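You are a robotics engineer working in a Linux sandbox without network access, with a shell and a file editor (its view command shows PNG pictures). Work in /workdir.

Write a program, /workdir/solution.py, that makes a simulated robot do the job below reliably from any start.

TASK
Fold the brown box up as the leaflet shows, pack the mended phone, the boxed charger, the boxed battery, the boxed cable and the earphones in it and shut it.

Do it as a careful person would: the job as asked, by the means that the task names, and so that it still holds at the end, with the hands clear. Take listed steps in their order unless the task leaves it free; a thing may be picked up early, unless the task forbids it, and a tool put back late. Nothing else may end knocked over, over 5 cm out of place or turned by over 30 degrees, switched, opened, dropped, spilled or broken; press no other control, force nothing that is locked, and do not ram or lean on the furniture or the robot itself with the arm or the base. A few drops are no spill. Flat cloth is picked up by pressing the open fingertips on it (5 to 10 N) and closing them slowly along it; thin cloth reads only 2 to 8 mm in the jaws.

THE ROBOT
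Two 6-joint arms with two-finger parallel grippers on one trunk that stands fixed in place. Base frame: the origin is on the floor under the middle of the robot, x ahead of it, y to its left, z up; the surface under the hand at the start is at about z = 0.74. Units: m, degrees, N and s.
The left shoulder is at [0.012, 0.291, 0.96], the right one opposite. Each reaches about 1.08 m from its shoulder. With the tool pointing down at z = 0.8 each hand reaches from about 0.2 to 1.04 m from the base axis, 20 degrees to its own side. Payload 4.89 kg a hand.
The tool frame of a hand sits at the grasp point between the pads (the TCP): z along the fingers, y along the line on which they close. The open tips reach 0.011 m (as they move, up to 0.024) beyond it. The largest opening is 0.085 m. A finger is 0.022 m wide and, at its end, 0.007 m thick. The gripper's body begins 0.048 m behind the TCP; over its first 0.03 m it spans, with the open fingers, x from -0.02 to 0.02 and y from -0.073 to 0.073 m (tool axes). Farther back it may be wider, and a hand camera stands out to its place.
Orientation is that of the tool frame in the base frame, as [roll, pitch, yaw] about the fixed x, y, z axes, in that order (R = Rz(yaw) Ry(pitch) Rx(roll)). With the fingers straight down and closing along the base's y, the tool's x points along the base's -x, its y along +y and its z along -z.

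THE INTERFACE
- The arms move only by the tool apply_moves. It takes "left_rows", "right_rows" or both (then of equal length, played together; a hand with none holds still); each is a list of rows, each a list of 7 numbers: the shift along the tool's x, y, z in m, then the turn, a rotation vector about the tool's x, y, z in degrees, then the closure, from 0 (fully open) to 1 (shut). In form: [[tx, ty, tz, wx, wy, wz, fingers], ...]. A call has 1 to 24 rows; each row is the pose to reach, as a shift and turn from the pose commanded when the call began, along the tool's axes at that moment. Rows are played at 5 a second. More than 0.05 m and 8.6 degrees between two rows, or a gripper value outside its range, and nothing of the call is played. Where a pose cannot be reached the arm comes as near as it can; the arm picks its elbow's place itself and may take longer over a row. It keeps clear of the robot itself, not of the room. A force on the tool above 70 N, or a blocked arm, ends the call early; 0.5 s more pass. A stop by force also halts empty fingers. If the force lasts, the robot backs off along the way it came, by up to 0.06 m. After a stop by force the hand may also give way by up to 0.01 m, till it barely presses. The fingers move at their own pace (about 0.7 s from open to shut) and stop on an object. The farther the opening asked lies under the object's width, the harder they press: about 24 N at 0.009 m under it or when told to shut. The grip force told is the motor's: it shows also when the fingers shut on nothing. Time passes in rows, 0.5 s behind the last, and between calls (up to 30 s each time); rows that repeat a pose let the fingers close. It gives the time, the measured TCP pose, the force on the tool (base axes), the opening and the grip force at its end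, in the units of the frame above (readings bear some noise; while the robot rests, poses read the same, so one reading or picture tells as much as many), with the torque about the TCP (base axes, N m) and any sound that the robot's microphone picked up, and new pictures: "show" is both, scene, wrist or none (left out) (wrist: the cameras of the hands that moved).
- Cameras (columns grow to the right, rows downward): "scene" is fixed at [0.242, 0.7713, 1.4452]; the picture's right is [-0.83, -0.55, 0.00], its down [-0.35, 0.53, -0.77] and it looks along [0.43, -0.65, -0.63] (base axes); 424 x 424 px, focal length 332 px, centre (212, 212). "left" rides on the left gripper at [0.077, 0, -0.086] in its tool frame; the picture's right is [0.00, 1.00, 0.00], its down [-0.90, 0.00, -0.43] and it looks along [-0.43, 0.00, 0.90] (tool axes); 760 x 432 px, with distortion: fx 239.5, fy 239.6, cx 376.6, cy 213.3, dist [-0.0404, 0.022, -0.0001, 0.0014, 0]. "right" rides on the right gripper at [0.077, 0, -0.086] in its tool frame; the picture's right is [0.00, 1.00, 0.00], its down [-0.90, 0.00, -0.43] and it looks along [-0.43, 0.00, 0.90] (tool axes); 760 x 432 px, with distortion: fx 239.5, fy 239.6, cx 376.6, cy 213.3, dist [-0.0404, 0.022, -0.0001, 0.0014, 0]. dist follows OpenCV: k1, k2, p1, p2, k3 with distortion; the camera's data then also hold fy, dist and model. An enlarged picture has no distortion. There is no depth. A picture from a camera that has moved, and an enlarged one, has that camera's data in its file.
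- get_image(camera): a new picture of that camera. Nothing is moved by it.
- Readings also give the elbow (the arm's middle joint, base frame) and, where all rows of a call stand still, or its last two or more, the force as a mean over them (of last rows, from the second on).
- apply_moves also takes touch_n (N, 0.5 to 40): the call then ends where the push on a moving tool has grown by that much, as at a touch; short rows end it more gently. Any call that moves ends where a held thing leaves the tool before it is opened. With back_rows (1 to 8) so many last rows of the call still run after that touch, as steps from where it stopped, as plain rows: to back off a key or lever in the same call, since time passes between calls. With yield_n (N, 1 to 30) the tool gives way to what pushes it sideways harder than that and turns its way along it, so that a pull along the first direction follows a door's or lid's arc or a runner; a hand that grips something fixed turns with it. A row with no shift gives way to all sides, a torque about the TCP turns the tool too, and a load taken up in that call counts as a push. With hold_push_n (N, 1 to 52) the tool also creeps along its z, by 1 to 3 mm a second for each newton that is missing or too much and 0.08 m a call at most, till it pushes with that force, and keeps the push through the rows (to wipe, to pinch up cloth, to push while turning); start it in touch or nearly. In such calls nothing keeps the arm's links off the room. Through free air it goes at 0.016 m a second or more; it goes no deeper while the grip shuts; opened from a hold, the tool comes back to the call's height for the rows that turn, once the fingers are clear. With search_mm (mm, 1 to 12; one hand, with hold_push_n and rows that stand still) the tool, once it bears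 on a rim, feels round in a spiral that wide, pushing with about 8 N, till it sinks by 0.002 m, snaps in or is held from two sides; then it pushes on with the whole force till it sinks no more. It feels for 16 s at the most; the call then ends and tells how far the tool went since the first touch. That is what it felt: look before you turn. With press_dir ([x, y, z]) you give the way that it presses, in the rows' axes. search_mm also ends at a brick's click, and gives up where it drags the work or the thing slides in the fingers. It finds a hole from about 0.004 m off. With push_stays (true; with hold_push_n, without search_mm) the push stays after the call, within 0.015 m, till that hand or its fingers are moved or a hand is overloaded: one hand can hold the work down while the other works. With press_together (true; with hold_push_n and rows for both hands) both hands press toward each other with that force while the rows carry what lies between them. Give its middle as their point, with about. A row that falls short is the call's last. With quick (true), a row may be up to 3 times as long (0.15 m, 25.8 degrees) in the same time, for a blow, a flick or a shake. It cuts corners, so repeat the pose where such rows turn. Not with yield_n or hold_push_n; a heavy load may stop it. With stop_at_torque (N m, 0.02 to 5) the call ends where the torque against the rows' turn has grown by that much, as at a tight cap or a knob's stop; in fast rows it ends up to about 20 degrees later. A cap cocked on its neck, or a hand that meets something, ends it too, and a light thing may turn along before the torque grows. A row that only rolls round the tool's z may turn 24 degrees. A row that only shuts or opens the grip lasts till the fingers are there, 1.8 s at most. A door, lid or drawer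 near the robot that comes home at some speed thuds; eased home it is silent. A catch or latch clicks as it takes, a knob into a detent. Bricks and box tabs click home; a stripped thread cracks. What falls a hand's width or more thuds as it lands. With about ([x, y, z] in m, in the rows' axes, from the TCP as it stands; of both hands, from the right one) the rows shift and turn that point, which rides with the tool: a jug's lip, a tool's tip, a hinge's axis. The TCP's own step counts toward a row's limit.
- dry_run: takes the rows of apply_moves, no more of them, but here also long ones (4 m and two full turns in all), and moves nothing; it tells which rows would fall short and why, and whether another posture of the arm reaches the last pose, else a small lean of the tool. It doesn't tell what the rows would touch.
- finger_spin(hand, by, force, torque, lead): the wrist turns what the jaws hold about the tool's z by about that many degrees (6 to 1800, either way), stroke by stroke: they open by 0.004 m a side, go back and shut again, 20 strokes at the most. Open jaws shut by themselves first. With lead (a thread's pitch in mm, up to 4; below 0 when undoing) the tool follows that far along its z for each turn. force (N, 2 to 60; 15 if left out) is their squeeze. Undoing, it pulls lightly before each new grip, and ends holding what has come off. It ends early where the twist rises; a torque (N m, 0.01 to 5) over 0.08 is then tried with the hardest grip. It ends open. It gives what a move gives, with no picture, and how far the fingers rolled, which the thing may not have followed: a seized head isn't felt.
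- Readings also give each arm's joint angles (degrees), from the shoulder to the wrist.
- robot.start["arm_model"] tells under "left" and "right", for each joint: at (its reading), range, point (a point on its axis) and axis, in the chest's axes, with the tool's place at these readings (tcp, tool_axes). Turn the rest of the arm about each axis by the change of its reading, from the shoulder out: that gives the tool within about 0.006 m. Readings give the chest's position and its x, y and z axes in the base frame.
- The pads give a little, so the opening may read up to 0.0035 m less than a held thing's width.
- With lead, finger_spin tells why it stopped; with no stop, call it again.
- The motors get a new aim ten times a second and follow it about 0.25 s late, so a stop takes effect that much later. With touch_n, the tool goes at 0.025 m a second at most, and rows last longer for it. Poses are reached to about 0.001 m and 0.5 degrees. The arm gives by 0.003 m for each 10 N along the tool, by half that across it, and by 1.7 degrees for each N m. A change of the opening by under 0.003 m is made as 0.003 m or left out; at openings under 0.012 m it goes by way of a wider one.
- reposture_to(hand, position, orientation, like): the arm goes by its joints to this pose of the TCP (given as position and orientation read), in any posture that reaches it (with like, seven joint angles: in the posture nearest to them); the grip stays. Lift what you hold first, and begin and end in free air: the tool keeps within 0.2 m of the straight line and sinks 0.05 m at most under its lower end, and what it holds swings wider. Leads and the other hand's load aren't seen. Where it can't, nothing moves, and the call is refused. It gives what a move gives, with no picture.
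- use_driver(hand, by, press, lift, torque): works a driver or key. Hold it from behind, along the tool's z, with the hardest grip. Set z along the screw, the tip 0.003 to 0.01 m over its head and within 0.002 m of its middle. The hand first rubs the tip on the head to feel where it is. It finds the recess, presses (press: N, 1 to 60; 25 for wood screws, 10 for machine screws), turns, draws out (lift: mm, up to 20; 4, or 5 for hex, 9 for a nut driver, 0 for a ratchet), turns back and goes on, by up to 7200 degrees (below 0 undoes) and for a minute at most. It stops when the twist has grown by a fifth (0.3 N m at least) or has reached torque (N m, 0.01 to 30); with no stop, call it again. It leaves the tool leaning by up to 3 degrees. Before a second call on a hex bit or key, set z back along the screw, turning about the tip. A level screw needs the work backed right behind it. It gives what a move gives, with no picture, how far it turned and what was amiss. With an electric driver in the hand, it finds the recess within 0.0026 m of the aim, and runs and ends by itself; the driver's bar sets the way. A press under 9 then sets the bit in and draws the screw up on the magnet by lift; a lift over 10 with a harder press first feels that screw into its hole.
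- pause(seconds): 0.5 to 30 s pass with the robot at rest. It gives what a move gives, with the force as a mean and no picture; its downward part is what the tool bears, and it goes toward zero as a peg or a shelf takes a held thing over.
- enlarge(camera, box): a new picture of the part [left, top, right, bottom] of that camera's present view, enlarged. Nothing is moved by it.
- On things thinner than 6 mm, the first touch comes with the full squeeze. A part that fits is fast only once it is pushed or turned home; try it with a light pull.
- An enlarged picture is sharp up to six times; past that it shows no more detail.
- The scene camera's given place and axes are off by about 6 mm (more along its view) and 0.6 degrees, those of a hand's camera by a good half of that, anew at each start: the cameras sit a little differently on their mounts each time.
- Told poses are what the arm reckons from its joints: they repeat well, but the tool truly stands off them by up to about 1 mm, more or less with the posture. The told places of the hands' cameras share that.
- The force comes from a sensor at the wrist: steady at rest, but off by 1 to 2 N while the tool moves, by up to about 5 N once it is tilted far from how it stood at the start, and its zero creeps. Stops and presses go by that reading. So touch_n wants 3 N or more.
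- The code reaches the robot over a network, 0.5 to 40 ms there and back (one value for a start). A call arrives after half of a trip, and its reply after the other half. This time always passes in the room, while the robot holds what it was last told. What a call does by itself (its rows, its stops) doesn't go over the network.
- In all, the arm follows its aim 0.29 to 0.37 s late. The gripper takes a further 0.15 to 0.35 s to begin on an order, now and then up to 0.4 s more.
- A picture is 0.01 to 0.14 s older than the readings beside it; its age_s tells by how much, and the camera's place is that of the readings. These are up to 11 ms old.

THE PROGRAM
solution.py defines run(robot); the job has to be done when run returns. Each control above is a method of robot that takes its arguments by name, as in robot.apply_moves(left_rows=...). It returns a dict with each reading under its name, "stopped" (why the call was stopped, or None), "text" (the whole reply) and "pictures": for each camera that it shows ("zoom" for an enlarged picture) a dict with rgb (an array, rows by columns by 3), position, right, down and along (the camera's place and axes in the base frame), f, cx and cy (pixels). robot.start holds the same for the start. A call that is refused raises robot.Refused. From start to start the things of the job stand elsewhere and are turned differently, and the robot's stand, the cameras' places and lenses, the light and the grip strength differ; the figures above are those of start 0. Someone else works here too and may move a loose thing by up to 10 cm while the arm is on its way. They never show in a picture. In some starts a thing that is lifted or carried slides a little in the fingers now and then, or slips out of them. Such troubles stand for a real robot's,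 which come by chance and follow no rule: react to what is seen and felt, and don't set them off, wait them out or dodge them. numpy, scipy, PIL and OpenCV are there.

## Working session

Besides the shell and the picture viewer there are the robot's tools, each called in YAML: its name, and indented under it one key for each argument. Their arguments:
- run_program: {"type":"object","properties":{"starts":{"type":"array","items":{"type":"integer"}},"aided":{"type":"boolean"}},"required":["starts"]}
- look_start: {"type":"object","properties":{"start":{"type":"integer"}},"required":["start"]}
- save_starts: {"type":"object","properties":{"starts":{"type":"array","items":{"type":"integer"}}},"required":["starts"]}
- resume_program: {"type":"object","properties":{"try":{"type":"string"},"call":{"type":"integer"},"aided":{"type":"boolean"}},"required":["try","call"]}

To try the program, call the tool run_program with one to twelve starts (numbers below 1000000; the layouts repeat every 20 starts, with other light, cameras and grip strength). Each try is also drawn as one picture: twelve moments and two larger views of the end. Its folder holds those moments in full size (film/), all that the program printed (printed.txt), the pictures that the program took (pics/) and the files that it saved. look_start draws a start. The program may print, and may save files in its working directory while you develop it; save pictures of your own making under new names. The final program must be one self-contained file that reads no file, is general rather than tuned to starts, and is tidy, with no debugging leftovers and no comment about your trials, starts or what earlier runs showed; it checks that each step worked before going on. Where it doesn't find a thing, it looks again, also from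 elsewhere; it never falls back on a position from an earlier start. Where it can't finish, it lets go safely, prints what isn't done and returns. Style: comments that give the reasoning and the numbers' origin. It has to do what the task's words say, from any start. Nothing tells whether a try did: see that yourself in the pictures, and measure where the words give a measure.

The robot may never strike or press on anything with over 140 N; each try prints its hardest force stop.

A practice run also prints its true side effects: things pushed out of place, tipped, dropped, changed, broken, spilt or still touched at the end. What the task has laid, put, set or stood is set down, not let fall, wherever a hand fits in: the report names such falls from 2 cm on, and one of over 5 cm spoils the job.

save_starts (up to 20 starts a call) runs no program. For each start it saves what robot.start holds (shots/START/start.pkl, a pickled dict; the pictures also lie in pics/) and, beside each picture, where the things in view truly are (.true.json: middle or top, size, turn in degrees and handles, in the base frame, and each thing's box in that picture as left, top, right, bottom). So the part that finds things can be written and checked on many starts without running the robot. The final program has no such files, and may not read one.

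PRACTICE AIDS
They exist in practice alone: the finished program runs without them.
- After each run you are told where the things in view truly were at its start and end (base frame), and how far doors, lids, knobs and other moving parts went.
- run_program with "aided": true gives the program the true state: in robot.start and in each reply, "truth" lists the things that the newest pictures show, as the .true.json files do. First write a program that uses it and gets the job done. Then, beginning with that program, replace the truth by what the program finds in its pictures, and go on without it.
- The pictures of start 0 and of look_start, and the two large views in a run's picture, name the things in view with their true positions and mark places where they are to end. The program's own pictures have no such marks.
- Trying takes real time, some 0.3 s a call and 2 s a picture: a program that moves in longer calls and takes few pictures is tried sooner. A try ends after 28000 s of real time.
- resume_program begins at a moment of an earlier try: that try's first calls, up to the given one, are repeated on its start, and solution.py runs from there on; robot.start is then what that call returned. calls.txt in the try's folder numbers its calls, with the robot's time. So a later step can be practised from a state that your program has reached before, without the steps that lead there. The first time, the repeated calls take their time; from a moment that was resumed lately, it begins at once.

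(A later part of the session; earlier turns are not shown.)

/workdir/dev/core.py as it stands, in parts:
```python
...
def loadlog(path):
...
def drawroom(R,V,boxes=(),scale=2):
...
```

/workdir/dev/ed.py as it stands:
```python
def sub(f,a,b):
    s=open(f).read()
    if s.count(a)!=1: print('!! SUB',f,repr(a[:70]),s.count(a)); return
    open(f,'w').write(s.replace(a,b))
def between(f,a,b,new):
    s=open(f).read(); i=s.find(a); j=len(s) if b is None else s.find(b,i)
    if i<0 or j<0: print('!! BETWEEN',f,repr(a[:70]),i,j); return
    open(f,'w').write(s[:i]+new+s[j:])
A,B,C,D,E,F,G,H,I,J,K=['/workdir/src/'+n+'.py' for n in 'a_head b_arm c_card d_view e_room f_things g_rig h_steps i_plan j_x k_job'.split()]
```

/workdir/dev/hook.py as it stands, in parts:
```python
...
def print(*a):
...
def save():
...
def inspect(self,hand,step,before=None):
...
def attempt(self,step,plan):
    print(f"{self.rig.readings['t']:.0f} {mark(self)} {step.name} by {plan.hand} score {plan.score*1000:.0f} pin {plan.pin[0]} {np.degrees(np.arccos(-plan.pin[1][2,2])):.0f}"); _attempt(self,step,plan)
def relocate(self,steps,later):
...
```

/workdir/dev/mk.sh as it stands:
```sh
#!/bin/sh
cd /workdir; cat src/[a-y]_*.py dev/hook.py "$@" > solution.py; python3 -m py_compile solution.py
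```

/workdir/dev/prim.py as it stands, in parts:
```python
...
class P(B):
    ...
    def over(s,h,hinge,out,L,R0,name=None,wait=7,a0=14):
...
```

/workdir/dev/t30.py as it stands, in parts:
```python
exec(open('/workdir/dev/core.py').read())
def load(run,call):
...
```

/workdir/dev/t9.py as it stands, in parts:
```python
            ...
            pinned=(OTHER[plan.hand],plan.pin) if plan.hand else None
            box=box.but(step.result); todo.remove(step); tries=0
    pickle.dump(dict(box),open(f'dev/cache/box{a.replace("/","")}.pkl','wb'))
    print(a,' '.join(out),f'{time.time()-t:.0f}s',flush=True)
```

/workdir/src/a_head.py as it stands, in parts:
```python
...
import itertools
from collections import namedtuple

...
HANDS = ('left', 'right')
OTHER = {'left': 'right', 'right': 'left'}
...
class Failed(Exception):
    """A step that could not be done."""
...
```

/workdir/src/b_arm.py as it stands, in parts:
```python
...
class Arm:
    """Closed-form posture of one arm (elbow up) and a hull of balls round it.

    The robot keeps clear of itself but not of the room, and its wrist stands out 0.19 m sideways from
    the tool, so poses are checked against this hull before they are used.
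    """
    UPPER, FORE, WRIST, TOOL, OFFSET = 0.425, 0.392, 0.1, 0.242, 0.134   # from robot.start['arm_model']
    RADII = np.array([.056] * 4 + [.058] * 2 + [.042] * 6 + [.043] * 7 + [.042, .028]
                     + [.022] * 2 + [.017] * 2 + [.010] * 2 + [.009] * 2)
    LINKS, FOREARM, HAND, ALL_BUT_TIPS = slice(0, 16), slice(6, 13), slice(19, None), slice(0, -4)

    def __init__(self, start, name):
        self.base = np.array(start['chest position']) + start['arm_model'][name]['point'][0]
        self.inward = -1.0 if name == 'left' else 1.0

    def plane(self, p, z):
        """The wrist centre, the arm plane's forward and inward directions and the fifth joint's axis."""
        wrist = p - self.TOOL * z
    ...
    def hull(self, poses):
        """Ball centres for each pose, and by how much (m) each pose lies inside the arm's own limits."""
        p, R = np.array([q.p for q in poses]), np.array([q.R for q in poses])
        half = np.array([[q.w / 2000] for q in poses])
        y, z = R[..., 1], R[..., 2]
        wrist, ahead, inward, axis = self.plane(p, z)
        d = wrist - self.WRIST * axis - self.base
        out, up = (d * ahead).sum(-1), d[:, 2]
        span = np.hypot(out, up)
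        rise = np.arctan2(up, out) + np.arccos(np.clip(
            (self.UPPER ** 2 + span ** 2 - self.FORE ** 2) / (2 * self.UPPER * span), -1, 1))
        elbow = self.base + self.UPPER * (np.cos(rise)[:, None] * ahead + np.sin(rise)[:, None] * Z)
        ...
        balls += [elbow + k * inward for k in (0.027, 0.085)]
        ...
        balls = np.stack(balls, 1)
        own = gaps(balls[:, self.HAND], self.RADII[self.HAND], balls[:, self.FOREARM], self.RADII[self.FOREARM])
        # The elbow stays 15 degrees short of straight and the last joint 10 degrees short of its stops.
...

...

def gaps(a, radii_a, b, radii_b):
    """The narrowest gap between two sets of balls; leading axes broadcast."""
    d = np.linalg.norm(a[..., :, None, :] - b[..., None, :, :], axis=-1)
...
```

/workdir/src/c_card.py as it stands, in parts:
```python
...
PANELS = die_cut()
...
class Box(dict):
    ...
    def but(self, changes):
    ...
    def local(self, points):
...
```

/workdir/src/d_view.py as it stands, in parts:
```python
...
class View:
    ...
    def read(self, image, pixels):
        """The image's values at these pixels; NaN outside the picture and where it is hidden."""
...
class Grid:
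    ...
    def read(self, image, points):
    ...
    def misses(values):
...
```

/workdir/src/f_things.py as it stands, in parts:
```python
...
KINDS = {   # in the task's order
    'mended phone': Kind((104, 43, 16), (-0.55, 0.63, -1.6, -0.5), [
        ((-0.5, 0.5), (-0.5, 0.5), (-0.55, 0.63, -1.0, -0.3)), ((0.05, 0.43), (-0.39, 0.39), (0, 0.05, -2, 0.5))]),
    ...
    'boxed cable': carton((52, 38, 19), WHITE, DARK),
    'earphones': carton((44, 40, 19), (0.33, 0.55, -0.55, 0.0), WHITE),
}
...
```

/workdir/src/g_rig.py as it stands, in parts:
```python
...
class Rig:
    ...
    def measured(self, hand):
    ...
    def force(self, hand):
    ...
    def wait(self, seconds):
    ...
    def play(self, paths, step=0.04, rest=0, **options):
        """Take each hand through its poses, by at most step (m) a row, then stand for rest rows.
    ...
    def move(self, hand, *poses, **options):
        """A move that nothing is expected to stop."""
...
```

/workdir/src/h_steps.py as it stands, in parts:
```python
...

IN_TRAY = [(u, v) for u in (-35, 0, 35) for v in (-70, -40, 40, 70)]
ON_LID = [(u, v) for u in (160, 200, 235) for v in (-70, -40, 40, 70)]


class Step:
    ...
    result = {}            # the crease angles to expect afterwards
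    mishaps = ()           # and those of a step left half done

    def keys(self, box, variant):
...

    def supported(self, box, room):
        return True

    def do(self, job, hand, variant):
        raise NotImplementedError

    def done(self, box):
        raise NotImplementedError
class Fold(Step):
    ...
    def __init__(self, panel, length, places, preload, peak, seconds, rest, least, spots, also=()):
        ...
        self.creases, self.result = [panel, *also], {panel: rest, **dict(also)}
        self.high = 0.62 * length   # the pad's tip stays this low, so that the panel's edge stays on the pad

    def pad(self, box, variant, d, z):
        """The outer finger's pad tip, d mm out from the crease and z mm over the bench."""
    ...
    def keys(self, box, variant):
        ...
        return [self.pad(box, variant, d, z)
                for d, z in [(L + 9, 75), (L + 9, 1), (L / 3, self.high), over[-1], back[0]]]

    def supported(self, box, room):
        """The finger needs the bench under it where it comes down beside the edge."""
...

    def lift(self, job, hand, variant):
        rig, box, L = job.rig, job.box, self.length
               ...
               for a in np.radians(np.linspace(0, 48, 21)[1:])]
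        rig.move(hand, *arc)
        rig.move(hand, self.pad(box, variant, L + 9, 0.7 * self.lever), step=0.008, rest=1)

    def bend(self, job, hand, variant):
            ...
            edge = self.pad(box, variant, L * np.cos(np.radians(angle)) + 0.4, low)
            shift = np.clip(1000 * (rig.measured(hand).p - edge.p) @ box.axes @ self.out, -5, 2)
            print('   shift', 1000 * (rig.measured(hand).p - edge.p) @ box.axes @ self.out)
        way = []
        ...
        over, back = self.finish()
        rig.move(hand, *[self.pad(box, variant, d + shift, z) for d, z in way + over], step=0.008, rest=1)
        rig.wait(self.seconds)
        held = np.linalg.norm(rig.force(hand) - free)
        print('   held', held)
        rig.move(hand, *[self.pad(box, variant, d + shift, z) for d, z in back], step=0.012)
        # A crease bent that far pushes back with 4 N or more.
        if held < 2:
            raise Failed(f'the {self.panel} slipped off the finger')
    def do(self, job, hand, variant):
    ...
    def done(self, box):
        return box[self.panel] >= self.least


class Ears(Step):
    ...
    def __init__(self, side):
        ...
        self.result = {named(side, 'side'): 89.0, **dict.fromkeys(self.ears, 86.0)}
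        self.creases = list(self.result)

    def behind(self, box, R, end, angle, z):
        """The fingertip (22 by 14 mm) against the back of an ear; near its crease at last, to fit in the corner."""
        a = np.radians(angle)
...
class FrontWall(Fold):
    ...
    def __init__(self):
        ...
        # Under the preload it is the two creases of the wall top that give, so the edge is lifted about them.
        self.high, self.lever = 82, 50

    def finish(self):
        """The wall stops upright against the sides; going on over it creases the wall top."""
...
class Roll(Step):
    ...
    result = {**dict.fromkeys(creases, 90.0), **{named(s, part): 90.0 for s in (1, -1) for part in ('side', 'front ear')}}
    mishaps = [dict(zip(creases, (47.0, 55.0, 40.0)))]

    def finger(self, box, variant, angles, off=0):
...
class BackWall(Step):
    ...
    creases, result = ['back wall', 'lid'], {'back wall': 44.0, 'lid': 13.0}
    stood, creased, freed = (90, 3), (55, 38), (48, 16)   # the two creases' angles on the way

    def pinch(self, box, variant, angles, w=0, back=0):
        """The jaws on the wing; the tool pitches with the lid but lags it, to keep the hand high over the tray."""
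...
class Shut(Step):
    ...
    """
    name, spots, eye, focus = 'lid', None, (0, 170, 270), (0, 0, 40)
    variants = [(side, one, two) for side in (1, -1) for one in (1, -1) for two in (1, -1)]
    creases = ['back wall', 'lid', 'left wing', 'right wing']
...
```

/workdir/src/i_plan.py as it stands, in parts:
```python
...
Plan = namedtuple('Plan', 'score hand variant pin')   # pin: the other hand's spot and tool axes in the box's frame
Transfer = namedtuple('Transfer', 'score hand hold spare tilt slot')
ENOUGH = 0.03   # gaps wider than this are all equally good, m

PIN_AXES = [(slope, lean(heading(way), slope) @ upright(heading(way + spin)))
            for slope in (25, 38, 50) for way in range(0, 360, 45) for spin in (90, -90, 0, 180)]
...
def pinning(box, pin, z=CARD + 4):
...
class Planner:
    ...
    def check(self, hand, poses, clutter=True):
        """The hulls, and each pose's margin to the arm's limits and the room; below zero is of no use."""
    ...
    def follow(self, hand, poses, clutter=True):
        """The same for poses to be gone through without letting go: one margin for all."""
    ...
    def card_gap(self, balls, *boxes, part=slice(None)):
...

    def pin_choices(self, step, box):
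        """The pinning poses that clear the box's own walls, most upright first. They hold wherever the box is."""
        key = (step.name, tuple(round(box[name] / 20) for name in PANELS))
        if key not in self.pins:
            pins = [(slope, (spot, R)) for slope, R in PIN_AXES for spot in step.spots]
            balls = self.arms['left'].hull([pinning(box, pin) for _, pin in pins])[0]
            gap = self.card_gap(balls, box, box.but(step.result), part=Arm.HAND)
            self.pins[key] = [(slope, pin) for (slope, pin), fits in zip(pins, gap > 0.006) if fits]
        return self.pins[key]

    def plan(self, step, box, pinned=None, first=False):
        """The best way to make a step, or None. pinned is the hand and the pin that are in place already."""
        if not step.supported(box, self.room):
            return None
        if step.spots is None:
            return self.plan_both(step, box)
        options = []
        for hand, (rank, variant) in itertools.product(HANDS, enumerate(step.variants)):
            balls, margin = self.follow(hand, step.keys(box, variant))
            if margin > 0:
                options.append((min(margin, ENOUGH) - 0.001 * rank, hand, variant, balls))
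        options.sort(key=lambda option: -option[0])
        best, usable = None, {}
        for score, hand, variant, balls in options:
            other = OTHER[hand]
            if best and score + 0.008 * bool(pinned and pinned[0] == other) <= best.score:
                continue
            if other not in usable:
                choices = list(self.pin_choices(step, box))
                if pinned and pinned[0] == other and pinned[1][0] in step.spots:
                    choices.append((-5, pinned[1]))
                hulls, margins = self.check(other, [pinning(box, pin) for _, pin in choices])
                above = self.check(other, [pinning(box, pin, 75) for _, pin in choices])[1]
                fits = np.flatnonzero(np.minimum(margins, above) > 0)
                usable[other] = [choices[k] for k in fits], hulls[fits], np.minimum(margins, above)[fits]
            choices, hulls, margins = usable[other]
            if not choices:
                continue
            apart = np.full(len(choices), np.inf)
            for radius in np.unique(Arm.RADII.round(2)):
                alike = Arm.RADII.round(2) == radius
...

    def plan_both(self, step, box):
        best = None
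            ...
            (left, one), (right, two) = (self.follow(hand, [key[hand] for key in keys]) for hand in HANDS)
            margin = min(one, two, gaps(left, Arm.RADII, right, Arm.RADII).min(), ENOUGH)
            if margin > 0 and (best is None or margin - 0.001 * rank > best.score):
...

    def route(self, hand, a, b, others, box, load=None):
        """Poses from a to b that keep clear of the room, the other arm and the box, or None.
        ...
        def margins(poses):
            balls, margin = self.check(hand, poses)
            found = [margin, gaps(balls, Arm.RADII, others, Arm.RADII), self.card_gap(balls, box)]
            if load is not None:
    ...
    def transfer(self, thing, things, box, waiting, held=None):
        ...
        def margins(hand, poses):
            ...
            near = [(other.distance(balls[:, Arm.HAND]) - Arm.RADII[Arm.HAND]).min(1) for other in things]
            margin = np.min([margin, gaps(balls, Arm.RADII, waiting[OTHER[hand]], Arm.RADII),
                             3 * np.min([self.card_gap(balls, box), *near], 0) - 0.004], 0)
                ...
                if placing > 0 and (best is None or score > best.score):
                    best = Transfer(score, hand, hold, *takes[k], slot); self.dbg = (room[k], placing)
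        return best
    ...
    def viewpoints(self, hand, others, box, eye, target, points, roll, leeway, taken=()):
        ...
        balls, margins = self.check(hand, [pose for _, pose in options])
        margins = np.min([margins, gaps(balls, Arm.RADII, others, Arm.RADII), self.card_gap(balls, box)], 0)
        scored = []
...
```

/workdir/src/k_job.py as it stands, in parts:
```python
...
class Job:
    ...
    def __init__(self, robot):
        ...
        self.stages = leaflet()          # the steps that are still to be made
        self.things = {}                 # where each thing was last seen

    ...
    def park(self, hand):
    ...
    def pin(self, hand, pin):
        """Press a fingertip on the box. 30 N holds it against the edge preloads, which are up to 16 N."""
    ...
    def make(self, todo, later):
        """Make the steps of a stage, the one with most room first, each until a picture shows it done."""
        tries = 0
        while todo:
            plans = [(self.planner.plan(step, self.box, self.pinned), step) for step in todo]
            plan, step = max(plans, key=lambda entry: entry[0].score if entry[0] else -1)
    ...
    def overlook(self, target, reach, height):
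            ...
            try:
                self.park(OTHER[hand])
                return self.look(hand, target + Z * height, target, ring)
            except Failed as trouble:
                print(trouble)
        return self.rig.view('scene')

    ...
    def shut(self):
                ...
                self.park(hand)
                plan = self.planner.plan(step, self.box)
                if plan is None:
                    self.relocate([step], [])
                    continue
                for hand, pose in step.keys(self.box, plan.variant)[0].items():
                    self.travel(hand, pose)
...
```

View /workdir/pics/t.png

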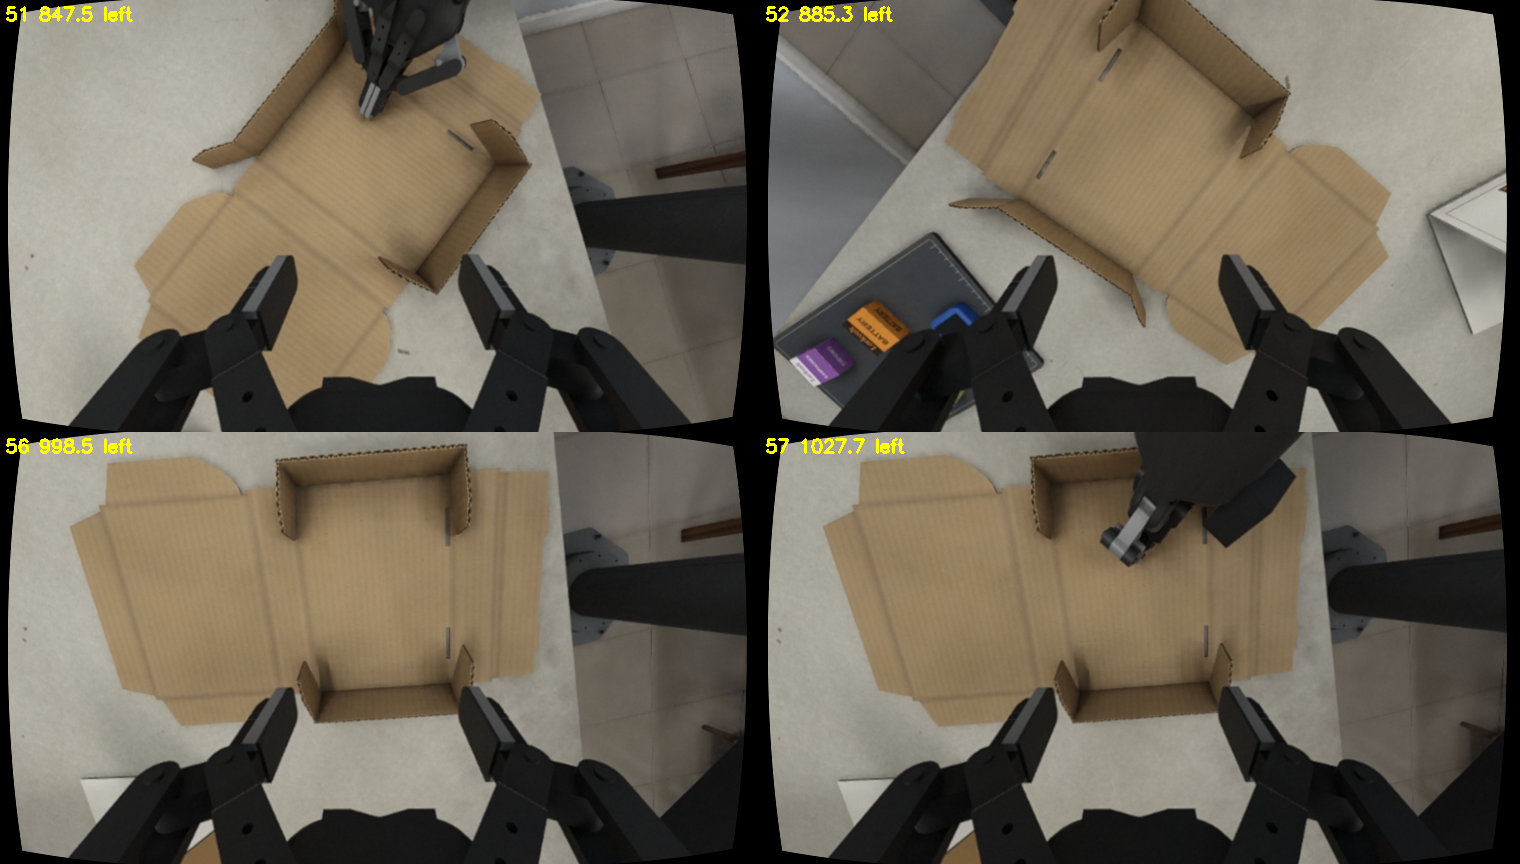

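View /workdir/runs/069_start1/film.png

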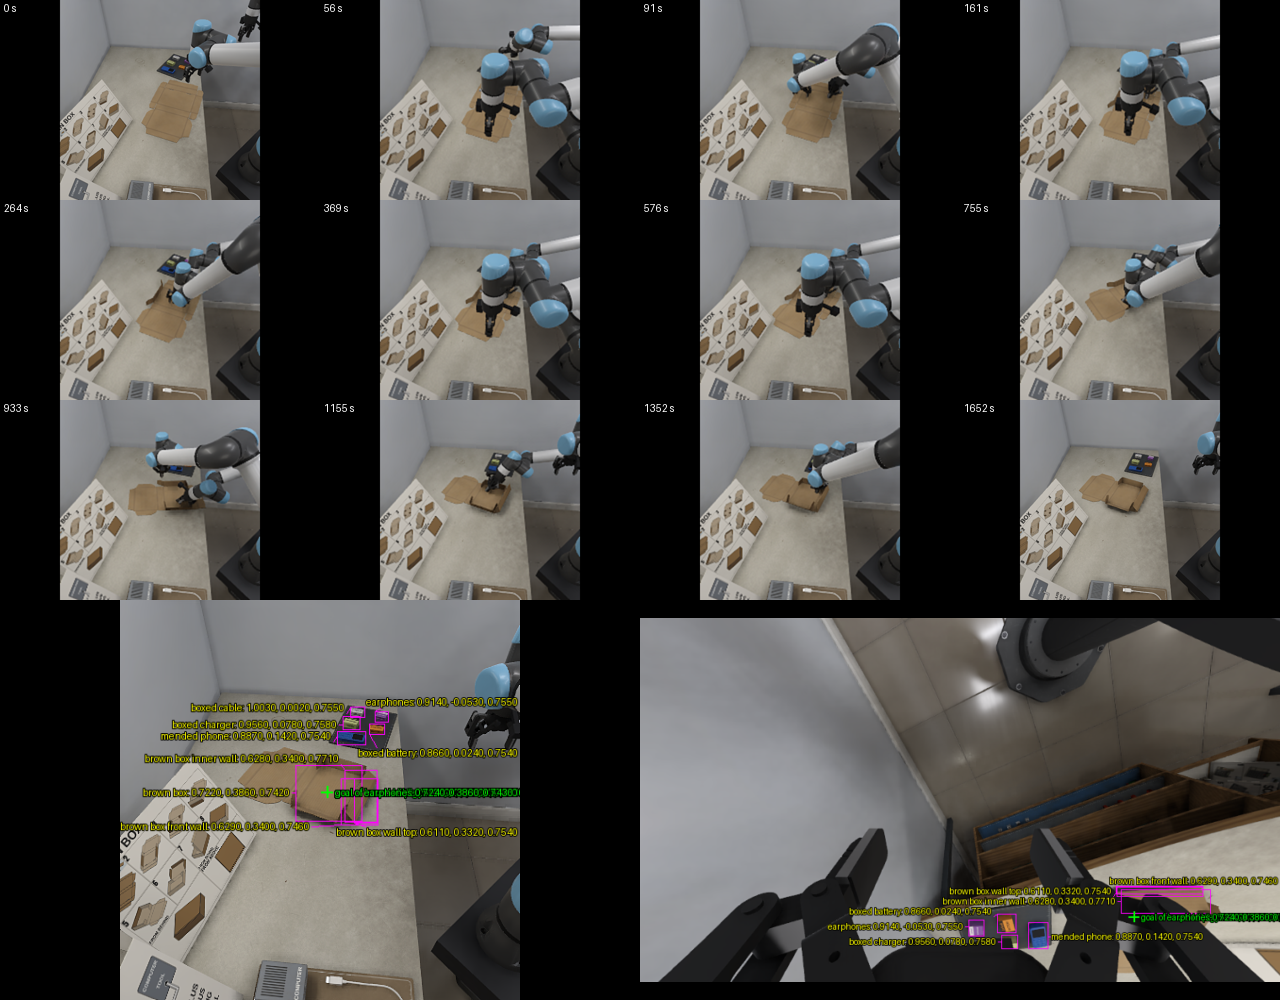

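```bash
cd /workdir; python3 - <<'E'
exec(open('/workdir/dev/core.py').read())
L=pickle.load(open('runs/069_start1/log.pkl','rb'))
for name in ('mended phone','earphones'):
  last=None; prev=0
  for i,e in enumerate(L):
    m=e['truth'].get(name)
    if m and (last is None or np.linalg.norm(np.subtract(m['centre'],last))>0.002): print(name,i,e['t'],m['centre'],m['yaw'],'seen before',prev); last=m['centre']
    if m: prev=m['stamp']
E
cat > dev/t33.py <<'E'
exec(open('/workdir/dev/t30.py').read().split("if __name__")[0])
P,box,s=load('069_start1',int(sys.argv[1])); print(P.room.mat, P.room.mat.mean(0))
L,arms=loadlog('runs/069_start1')
Image.fromarray(drawroom(P.room,[e['view'] for e in L[:15]],[L[i]['box'] for i in (15,47,53,57)])).save('pics/t.png')
E
python3 dev/t33.py 64
```

```text
mended phone 0 0.0 [0.913, 0.196, 0.754] -158.0 seen before 0
mended phone 41 686.1 [0.904, 0.165, 0.754] -152.0 seen before 40
mended phone 43 716.2 [0.887, 0.142, 0.754] -145.0 seen before 42
earphones 0 0.0 [0.896, 0.0, 0.755] -167.0 seen before 0
earphones 41 686.1 [0.908, -0.032, 0.755] -161.0 seen before 40
earphones 43 716.2 [0.914, -0.053, 0.755] -154.0 seen before 42
[[ 0.8562 -0.0691  0.74  ]
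 [ 1.0635 -0.0017  0.74  ]
 [ 0.9776  0.2627  0.74  ]
 [ 0.7703  0.1953  0.74  ]] [0.9169 0.0968 0.74  ]
```

```bash
cd /workdir; python3 - <<'E'
exec(open('dev/ed.py').read())
sub(B,"""    LINKS, FOREARM""","""    # Between the two arms the robot itself insists on more room than that; the extra was sounded with dry_run.
    BERTH = RADII + np.repeat([.03, .012, .014, .006, 0], [4, 8, 7, 4, 6])
    LINKS, FOREARM""")
sub(B,"""def gaps(a, radii_a, b, radii_b):
    \"\"\"The narrowest gap between two sets of balls; leading axes broadcast.\"\"\"""","""def gaps(a, b, radii_a=Arm.BERTH, radii_b=Arm.BERTH):
    \"\"\"The narrowest gap between two sets of balls, by default the two arms; leading axes broadcast.\"\"\"""")
sub(B,"gaps(balls[:, self.HAND], self.RADII[self.HAND], balls[:, self.FOREARM], self.RADII[self.FOREARM])","gaps(balls[:, self.HAND], balls[:, self.FOREARM], self.RADII[self.HAND], self.RADII[self.FOREARM])")
sub(I,"gaps(left, Arm.RADII, right, Arm.RADII)","gaps(left, right)")
sub(I,"found = [margin, gaps(balls, Arm.RADII, others, Arm.RADII),","found = [margin, gaps(balls, others),")
sub(I,"gaps(balls, Arm.RADII, waiting[OTHER[hand]], Arm.RADII)","gaps(balls, waiting[OTHER[hand]])")
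sub(I,"[margins, gaps(balls, Arm.RADII, others, Arm.RADII),","[margins, gaps(balls, others),")
sub(I,"; self.dbg = (room[k], placing)","")
between(I,"    def pin_choices","    def plan_both",'''    def pin_choices(self, step, box):
        """The pinning poses that clear the card all through a step, with their leans. They hold wherever the box is."""
        key = (step.name, tuple(round(box[name] / 20) for name in PANELS))
        if key not in self.pins:
            pins = [(slope, (spot, R)) for slope, R in PIN_AXES for spot in step.spots]
            balls = self.arms['left'].hull([pinning(box, pin) for _, pin in pins])[0]
            gap = self.card_gap(balls, box, *map(box.but, [*step.passing, step.result]), part=Arm.HAND)
            self.pins[key] = [(slope, pin) for (slope, pin), fits in zip(pins, gap > 0.006) if fits]
        return self.pins[key]

    def pins_in_reach(self, step, box, hand, pinned):
        """Those of them that this hand can take: the pins, their costs, hulls and margins. Staying put costs least."""
        choices = list(self.pin_choices(step, box))
        if pinned and pinned[0] == hand and any(
                spot == pinned[1][0] and R is pinned[1][1] for _, (spot, R) in choices):
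            choices.append((-5, pinned[1]))
        hulls, margins = self.check(hand, [pinning(box, pin) for _, pin in choices])
        margins = np.minimum(margins, self.check(hand, [pinning(box, pin, 75) for _, pin in choices])[1])
        fits = np.flatnonzero(margins > 0)
        return ([choices[k][1] for k in fits], np.array([0.00025 * (choices[k][0] - 25) for k in fits]),
                hulls[fits], margins[fits])

    def plan(self, step, box, pinned=None, failed=(), first=False):
        """The best way to make a step, or None.

        pinned: the hand and the pin that are in place already; failed: plans that came to nothing, whose like is
        shunned; first: any plan with room to spare will do.
        """
        if not step.supported(box, self.room):
            return None
        if step.spots is None:
            return self.plan_both(step, box, failed)
        options = []
        for hand, (rank, variant) in itertools.product(HANDS, enumerate(step.variants)):
            balls, margin = self.follow(hand, step.keys(box, variant))
            cost = 0.001 * rank + sum(SHUN for plan in failed if plan.hand == hand and plan.variant is variant)
            if margin > 0:
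                options.append((min(margin, ENOUGH), cost, hand, variant, balls))
        best, reachable = None, {}
        for margin, cost, hand, variant, balls in sorted(options, key=lambda option: option[1] - option[0]):
            other = OTHER[hand]
            if best and margin - cost + 0.008 * bool(pinned and pinned[0] == other) <= best.score:
                continue
            if other not in reachable:
                reachable[other] = self.pins_in_reach(step, box, other, pinned)
            pins, costs, hulls, margins = reachable[other]
            if not pins:
                continue
            for radius in np.unique(Arm.BERTH.round(2)):
                alike = Arm.BERTH.round(2) == radius
                near = cKDTree(balls[:, alike].reshape(-1, 3)).query(hulls, distance_upper_bound=0.22)[0]
                margins = np.minimum(margins, (near - Arm.BERTH).min(1) - Arm.BERTH[alike].max())
            askew = {spot: step.askew(variant, spot) for spot in step.spots}
            skews = np.array([askew[spot] for spot, _ in pins])
            shunned = [sum(SHUN for plan in failed if plan.hand == hand and plan.pin[1] is R) for _, R in pins]
            scores = np.minimum(margins, margin) - cost - costs - shunned - 0.04 * np.maximum(skews - 0.1, 0)
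            usable = (margins > 0) & (skews < 0.3)
            k = np.argmax(np.where(usable, scores + 0.01 * np.minimum(margins, 0.06), -1))
            if usable[k] and (best is None or scores[k] > best.score):
                best = Plan(scores[k], hand, variant, pins[k])
                if first and best.score > 0.008:
                    break
        return best

''')
between(I,"    def plan_both","    def route",'''    def plan_both(self, step, box, failed):
        plans = []
        for rank, variant in enumerate(step.variants):
            keys = step.keys(box, variant)
            (left, one), (right, two) = (self.follow(hand, [key[hand] for key in keys]) for hand in HANDS)
            margin = min(one, two, gaps(left, right).min(), ENOUGH)
            cost = 0.001 * rank + sum(SHUN for plan in failed if plan.variant is variant)
            if margin > 0:
                plans.append(Plan(margin - cost, None, variant, None))
        return max(plans, key=lambda plan: plan.score, default=None)

''')
sub(I,"ENOUGH = 0.03   # gaps wider than this are all equally good, m\n","ENOUGH = 0.03   # gaps wider than this are all equally good, m\nSHUN = 0.01     # how much narrower a gap is put up with so as not to repeat a failure, m\n")

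sub(H,"""IN_TRAY = [(u, v) for u in (-35, 0, 35) for v in (-70, -40, 40, 70)]
ON_LID = [(u, v) for u in (160, 200, 235) for v in (-70, -40, 40, 70)]
""","""IN_TRAY = [(u, v) for u in (-35, 0, 35, 58) for v in (-70, -40, 40, 70)]
ON_LID = [(u, v) for u in (165, 192, 212, 232) for v in (-70, -40, 40, 70)]
""")
sub(H,"""    mishaps = ()           # and those of a step left half done
""","""    passing = ()           # those on the way there
    mishaps = ()           # and those of a step left half done
""")
sub(H,"""    def supported(self, box, room):
        return True
""","""    def supported(self, box, room):
        return True

    def askew(self, variant, spot):
        \"\"\"The slope by which the working hand's push misses a pin; the box turns about a pin that it misses.\"\"\"
        return 0.0
""")
sub(H,"""        self.high = 0.62 * length ""","""        self.passing = [{panel: angle} for angle in (90, (90 + peak) / 2, peak)]
        self.high = 0.62 * length """)
sub(H,"[(L + 9, 75), (L + 9, 1), (L / 3, self.high), over[-1], back[0]]]","[(L + 9, 75), (L + 9, 1), (L / 3, self.high), *over[::-2][::-1], back[0]]]")
sub(H,"""    def lift(self, job, hand, variant):""","""    def askew(self, variant, spot):
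        way = variant[0] + self.out * self.length - [*spot, 0]
        return max(abs(np.cross(self.out, way)[2]) - 11, 0) / (way @ self.out)   # the pad is 22 mm wide

    def lift(self, job, hand, variant):""")
sub(H,"""        rig.move(hand, *arc)
        rig.move(hand, self.pad(box, variant, L + 9, 0.7 * self.lever), step=0.008, rest=1)
""","""        rig.move(hand, *arc, rest=2)
        held = np.linalg.norm(rig.force(hand) - free)
        print('   lifted', round(held, 1))
        rig.move(hand, self.pad(box, variant, L + 9, 0.7 * self.lever), step=0.008, rest=1)
        if held < 2:
            raise Failed(f'the edge of the {self.panel} slipped off the pad')
""")
sub(H,"@ box.axes @ self.out, -5, 2)","@ box.axes @ self.out, -7, 2)")
sub(H,"print('   shift', 1000 * (rig.measured(hand).p - edge.p) @ box.axes @ self.out)","print('   shift', round(1000 * (rig.measured(hand).p - edge.p) @ box.axes @ self.out, 1))")
sub(H,"""        rig.move(hand, *[self.pad(box, variant, d + shift, z) for d, z in way + over], step=0.008, rest=1)
        rig.wait(self.seconds)
        held = np.linalg.norm(rig.force(hand) - free)
        print('   held', held)
""","""        # A crease bent that far pushes back with 3 to 16 N.
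        if rig.play({hand: [self.pad(box, variant, d + shift, z) for d, z in way + over]}, 0.008, 1, touch_n=24):
            raise Failed(f'the {self.panel} caught on something')
        rig.wait(self.seconds)
        held = np.linalg.norm(rig.force(hand) - free)
        print('   held', round(held, 1))
""")
sub(H,"""        # A crease bent that far pushes back with 4 N or more.
""","")
sub(H,"        return box[self.panel] >= self.least\n","        return self.least <= box[self.panel] < self.result[self.panel] + 20\n")
sub(H,"""        self.creases = list(self.result)

    def behind""","""        self.creases = list(self.result)
        self.passing = [dict.fromkeys(self.ears, angle) for angle in (115, 148)]

    def behind""")
sub(H,"""        self.high, self.lever = 82, 50
""","""        self.high, self.lever = 82, 50
        self.passing = [dict(zip(self.creases, (85, angle, 14))) for angle in (35, 55, 75, 95)]
""")
sub(H,"""    mishaps = [dict(zip(creases, (47.0, 55.0, 40.0)))]
""","""    passing = [{'front wall': 90, 'wall top': top, 'inner wall': inner}
               for top, inner in ((52, 5), (74, 10), (96, 15), (96, 50))]
    mishaps = [dict(zip(creases, (47.0, 55.0, 40.0)))]
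""")
sub(H,"""    stood, creased, freed = (90, 3), (55, 38), (48, 16)   # the two creases' angles on the way
""","""    stood, creased, freed = (90, 3), (55, 38), (48, 16)   # the two creases' angles on the way
    passing = [{'back wall': wall, 'lid': lid} for wall, lid in (stood, creased)]
""")

sub(K,"""        tries = 0
        while todo:
            plans = [(self.planner.plan(step, self.box, self.pinned), step) for step in todo]""","""        tries = 0
        while todo:
            plans = [(self.planner.plan(step, self.box, self.pinned, self.failed[step.name]), step) for step in todo]""")
sub(K,"""                todo.remove(step)
                tries = 0
""","""                # Edges that lie on card are read less well than the step sets them.
                self.box = self.box.but({name: np.clip(self.box[name], angle - 8, angle + 8)
                                         for name, angle in step.result.items()})
                todo.remove(step)
                tries = 0
            else:
                self.failed[step.name].append(plan)
""")
sub(K,"""        self.things = {} ""","""        self.failed = defaultdict(list)  # for each step the plans that came to nothing
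        self.things = {} """)
sub(A,"from collections import namedtuple","from collections import defaultdict, namedtuple")
sub(K,"""                plan = self.planner.plan(step, self.box)
                if plan is None:
                    self.relocate([step], [])
                    continue
""","""                plan = self.planner.plan(step, self.box, failed=self.failed[step.name])
                if plan is None:
                    self.relocate([step], [])
                    continue
                self.failed[step.name].append(plan)   # counts only if the lid is still open after this
""")
sub('dev/hook.py',"""pin {plan.pin[0]} {np""","""v{[i for i,v in enumerate(step.variants) if v is plan.variant][0]} skew {step.askew(plan.variant,plan.pin[0]):.2f} pin {plan.pin[0]} {np""")
E
grep -n "gaps(" src/*.py dev/t24.py | cut -c1-150; (timeout 550 python3 dev/t9.py 0 2 3 4 5 6 8 9 10 > /tmp/a.txt 2>&1 &) ; timeout 550 python3 dev/t9.py 11 12 13 14 15 16 17 18 19; sleep 5; cat /tmp/a.txt
```

```text
src/b_arm.py:58:        own = gaps(balls[:, self.HAND], balls[:, self.FOREARM], self.RADII[self.HAND], self.RADII[self.FOREARM])
src/b_arm.py:77:def gaps(a, b, radii_a=Arm.BERTH, radii_b=Arm.BERTH):
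src/i_plan.py:119:            margin = min(one, two, gaps(left, right).min(), ENOUGH)
src/i_plan.py:134:            found = [margin, gaps(balls, others), self.card_gap(balls, box)]
src/i_plan.py:168:            margin = np.min([margin, gaps(balls, waiting[OTHER[hand]]),
src/i_plan.py:210:        margins = np.min([margins, gaps(balls, others), self.card_gap(balls, box)], 0)
11 ls:l30/25 rs:r22/25 re:r35= le:l30/25 fw:r18/38 iw:l30/25 rw:r29/25 MOVE[l [-4, 0] 0 1s] lw:l28/25 f:r10/38 bw:l25/25 l:b30 5s
12 ls:l30/25 rs:r24/25 re:r36= le:l30/25 MOVE[l [2, 2] 20 2s] fw:r18/38 iw:r30/25 lw:l30/25 rw:r27/25 f:l9/38 bw:l28/25 l:b30 5s
13 ls:l30/25 rs:r24/25 re:r36= le:l30/25 fw:r18/38 iw:r30/25 lw:l30/25 rw:r26/25 f:l9/38 bw:l28/25 MOVE[l [-2, 0] 0 0s] l:b18 4s
14 ls:l30/25 rs:r19/38 re:r32= le:l30/25 MOVE[l [6, 0] 0 1s] fw:r18/38 iw:r30/25 lw:l30/25 rw:r29/25 f:l15/38 bw:l28/25 l:b30 7s
15 ls:l30/25 rs:r24/25 re:r36= le:l30/25 MOVE[l [2, 0] -10 2s] fw:r18/38 iw:l30/25 lw:l30/25 rw:r25/25 f:r14/38 bw:l28/25 l:b30 6s
16 ls:l30/25 rs:r24/25 re:r36= le:l30/25 fw:r18/38 iw:l30/25 lw:l28/25 rw:r16/25 MOVE[l [-8, 6] 10 10s] f:l8/38 bw:r30/25 l:b30 13s
17 ls:l30/25 rs:r24/25 re:r35= le:l30/25 MOVE[l [4, -2] 0 2s] fw:r18/38 iw:l30/25 lw:l30/25 rw:r12/25 f:r11/38 bw:l28/25 l:b30 6s
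18 ls:l30/25 rs:r24/25 re:r36= le:l30/25 MOVE[l [6, 0] 0 3s] fw:r18/38 iw:r30/25 lw:l28/25 MOVE[l [-6, 8] 10 9s] f:l11/38 rw:l8/38 bw:l28/25 l:b18 16s
19 rs:r30/25 ls:l26/25 le:l38= re:r29/25 fw:r18/38 iw:l30/25 lw:l30/25 f:r14/38 rw:r19= MOVE[l [0, 2] 0 0s] bw:r18/25 l:b30 4s
0 ls:l30/25 rs:r22/38 re:r32= le:l30/25 fw:r18/38 iw:l30/25 lw:l30/25 rw:r15/25 MOVE[l [-4, -2] 0 2s] f:r9/38 bw:l28/25 l:b30 5s
2 ls:l30/25 rs:r23/25 re:r36= le:l30/25 fw:r18/38 iw:l30/25 rw:r27/25 lw:l22/25 MOVE[l [-4, -2] -20 5s] f:r10/38 bw:r15/25 l:b14 8s
3 ls:l30/25 rs:r24/25 re:r36= le:l30/25 MOVE[l [6, 0] 0 1s] fw:r18/38 iw:r30/25 lw:l30/25 rw:r29/25 f:l15/38 bw:l28/25 l:b30 7s
4 ls:l30/25 rs:r24/25 re:r31= le:l30/25 fw:r18/38 iw:l30/25 lw:l29/25 rw:r29/25 f:r14/38 bw:r30/25 l:b30 4s
5 ls:l30/25 rs:r24/25 re:r36= le:l30/25 MOVE[l [2, 0] 0 1s] fw:r18/38 iw:r30/25 lw:l30/25 rw:r27/25 f:l9/38 bw:l28/25 l:b21 5s
6 ls:l30/25 rs:r24/25 le:l30/25 re:r11/25 MOVE[l [2, 0] 0 1s] fw:r18/38 iw:r30/25 lw:l30/25 rw:r29/25 f:r14/38 bw:l28/25 l:b30 5s
8 ls:l30/25 rs:r24/25 re:r36= le:l30/25 MOVE[l [6, 0] 0 1s] fw:r18/38 iw:l30/25 lw:l30/25 rw:r29/25 f:r14/38 bw:r30/25 l:b30 5s
9 ls:l30/25 rs:r19/25 re:r36= le:l30/25 fw:r18/38 iw:r30/25 lw:l30/25 rw:r29/25 f:r14/38 bw:l28/25 l:b30 4s
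10 rs:l30/25 ls:r26/25 le:l30/25 re:r30/25 fw:r15/38 iw:r33= rw:l30/25 lw:l30/25 f:l12/38 bw:l28/25 MOVE[l [-2, 0] 40 5s] l:b11 10s
```

```bash
cd /workdir; python3 - <<'E'
exec(open('dev/ed.py').read())
sub(H,"for u in (165, 192, 212, 232)","for u in (160, 192, 212, 232)")
sub(H,"""    name, spots, eye, focus = 'lid', None, (0, 170, 270), (0, 0, 40)
""","""    name, spots, focus = 'lid', None, (0, 0, 40)
""")
sub(K,"""            self.park(OTHER[hand])
            self.inspect(hand, step, self.box)
""","""            self.park(OTHER[hand])
            # Seen from low down on the near side, a lid that gapes by a few millimetres stands out against the bench.
            step.eye = (0, 240 * np.sign(self.box.local(rig.arms[hand].base)[1]), 200)
            self.inspect(hand, step, self.box)
""")
E
dev/mk.sh dev/r3.py
```

```text
(no output)
```

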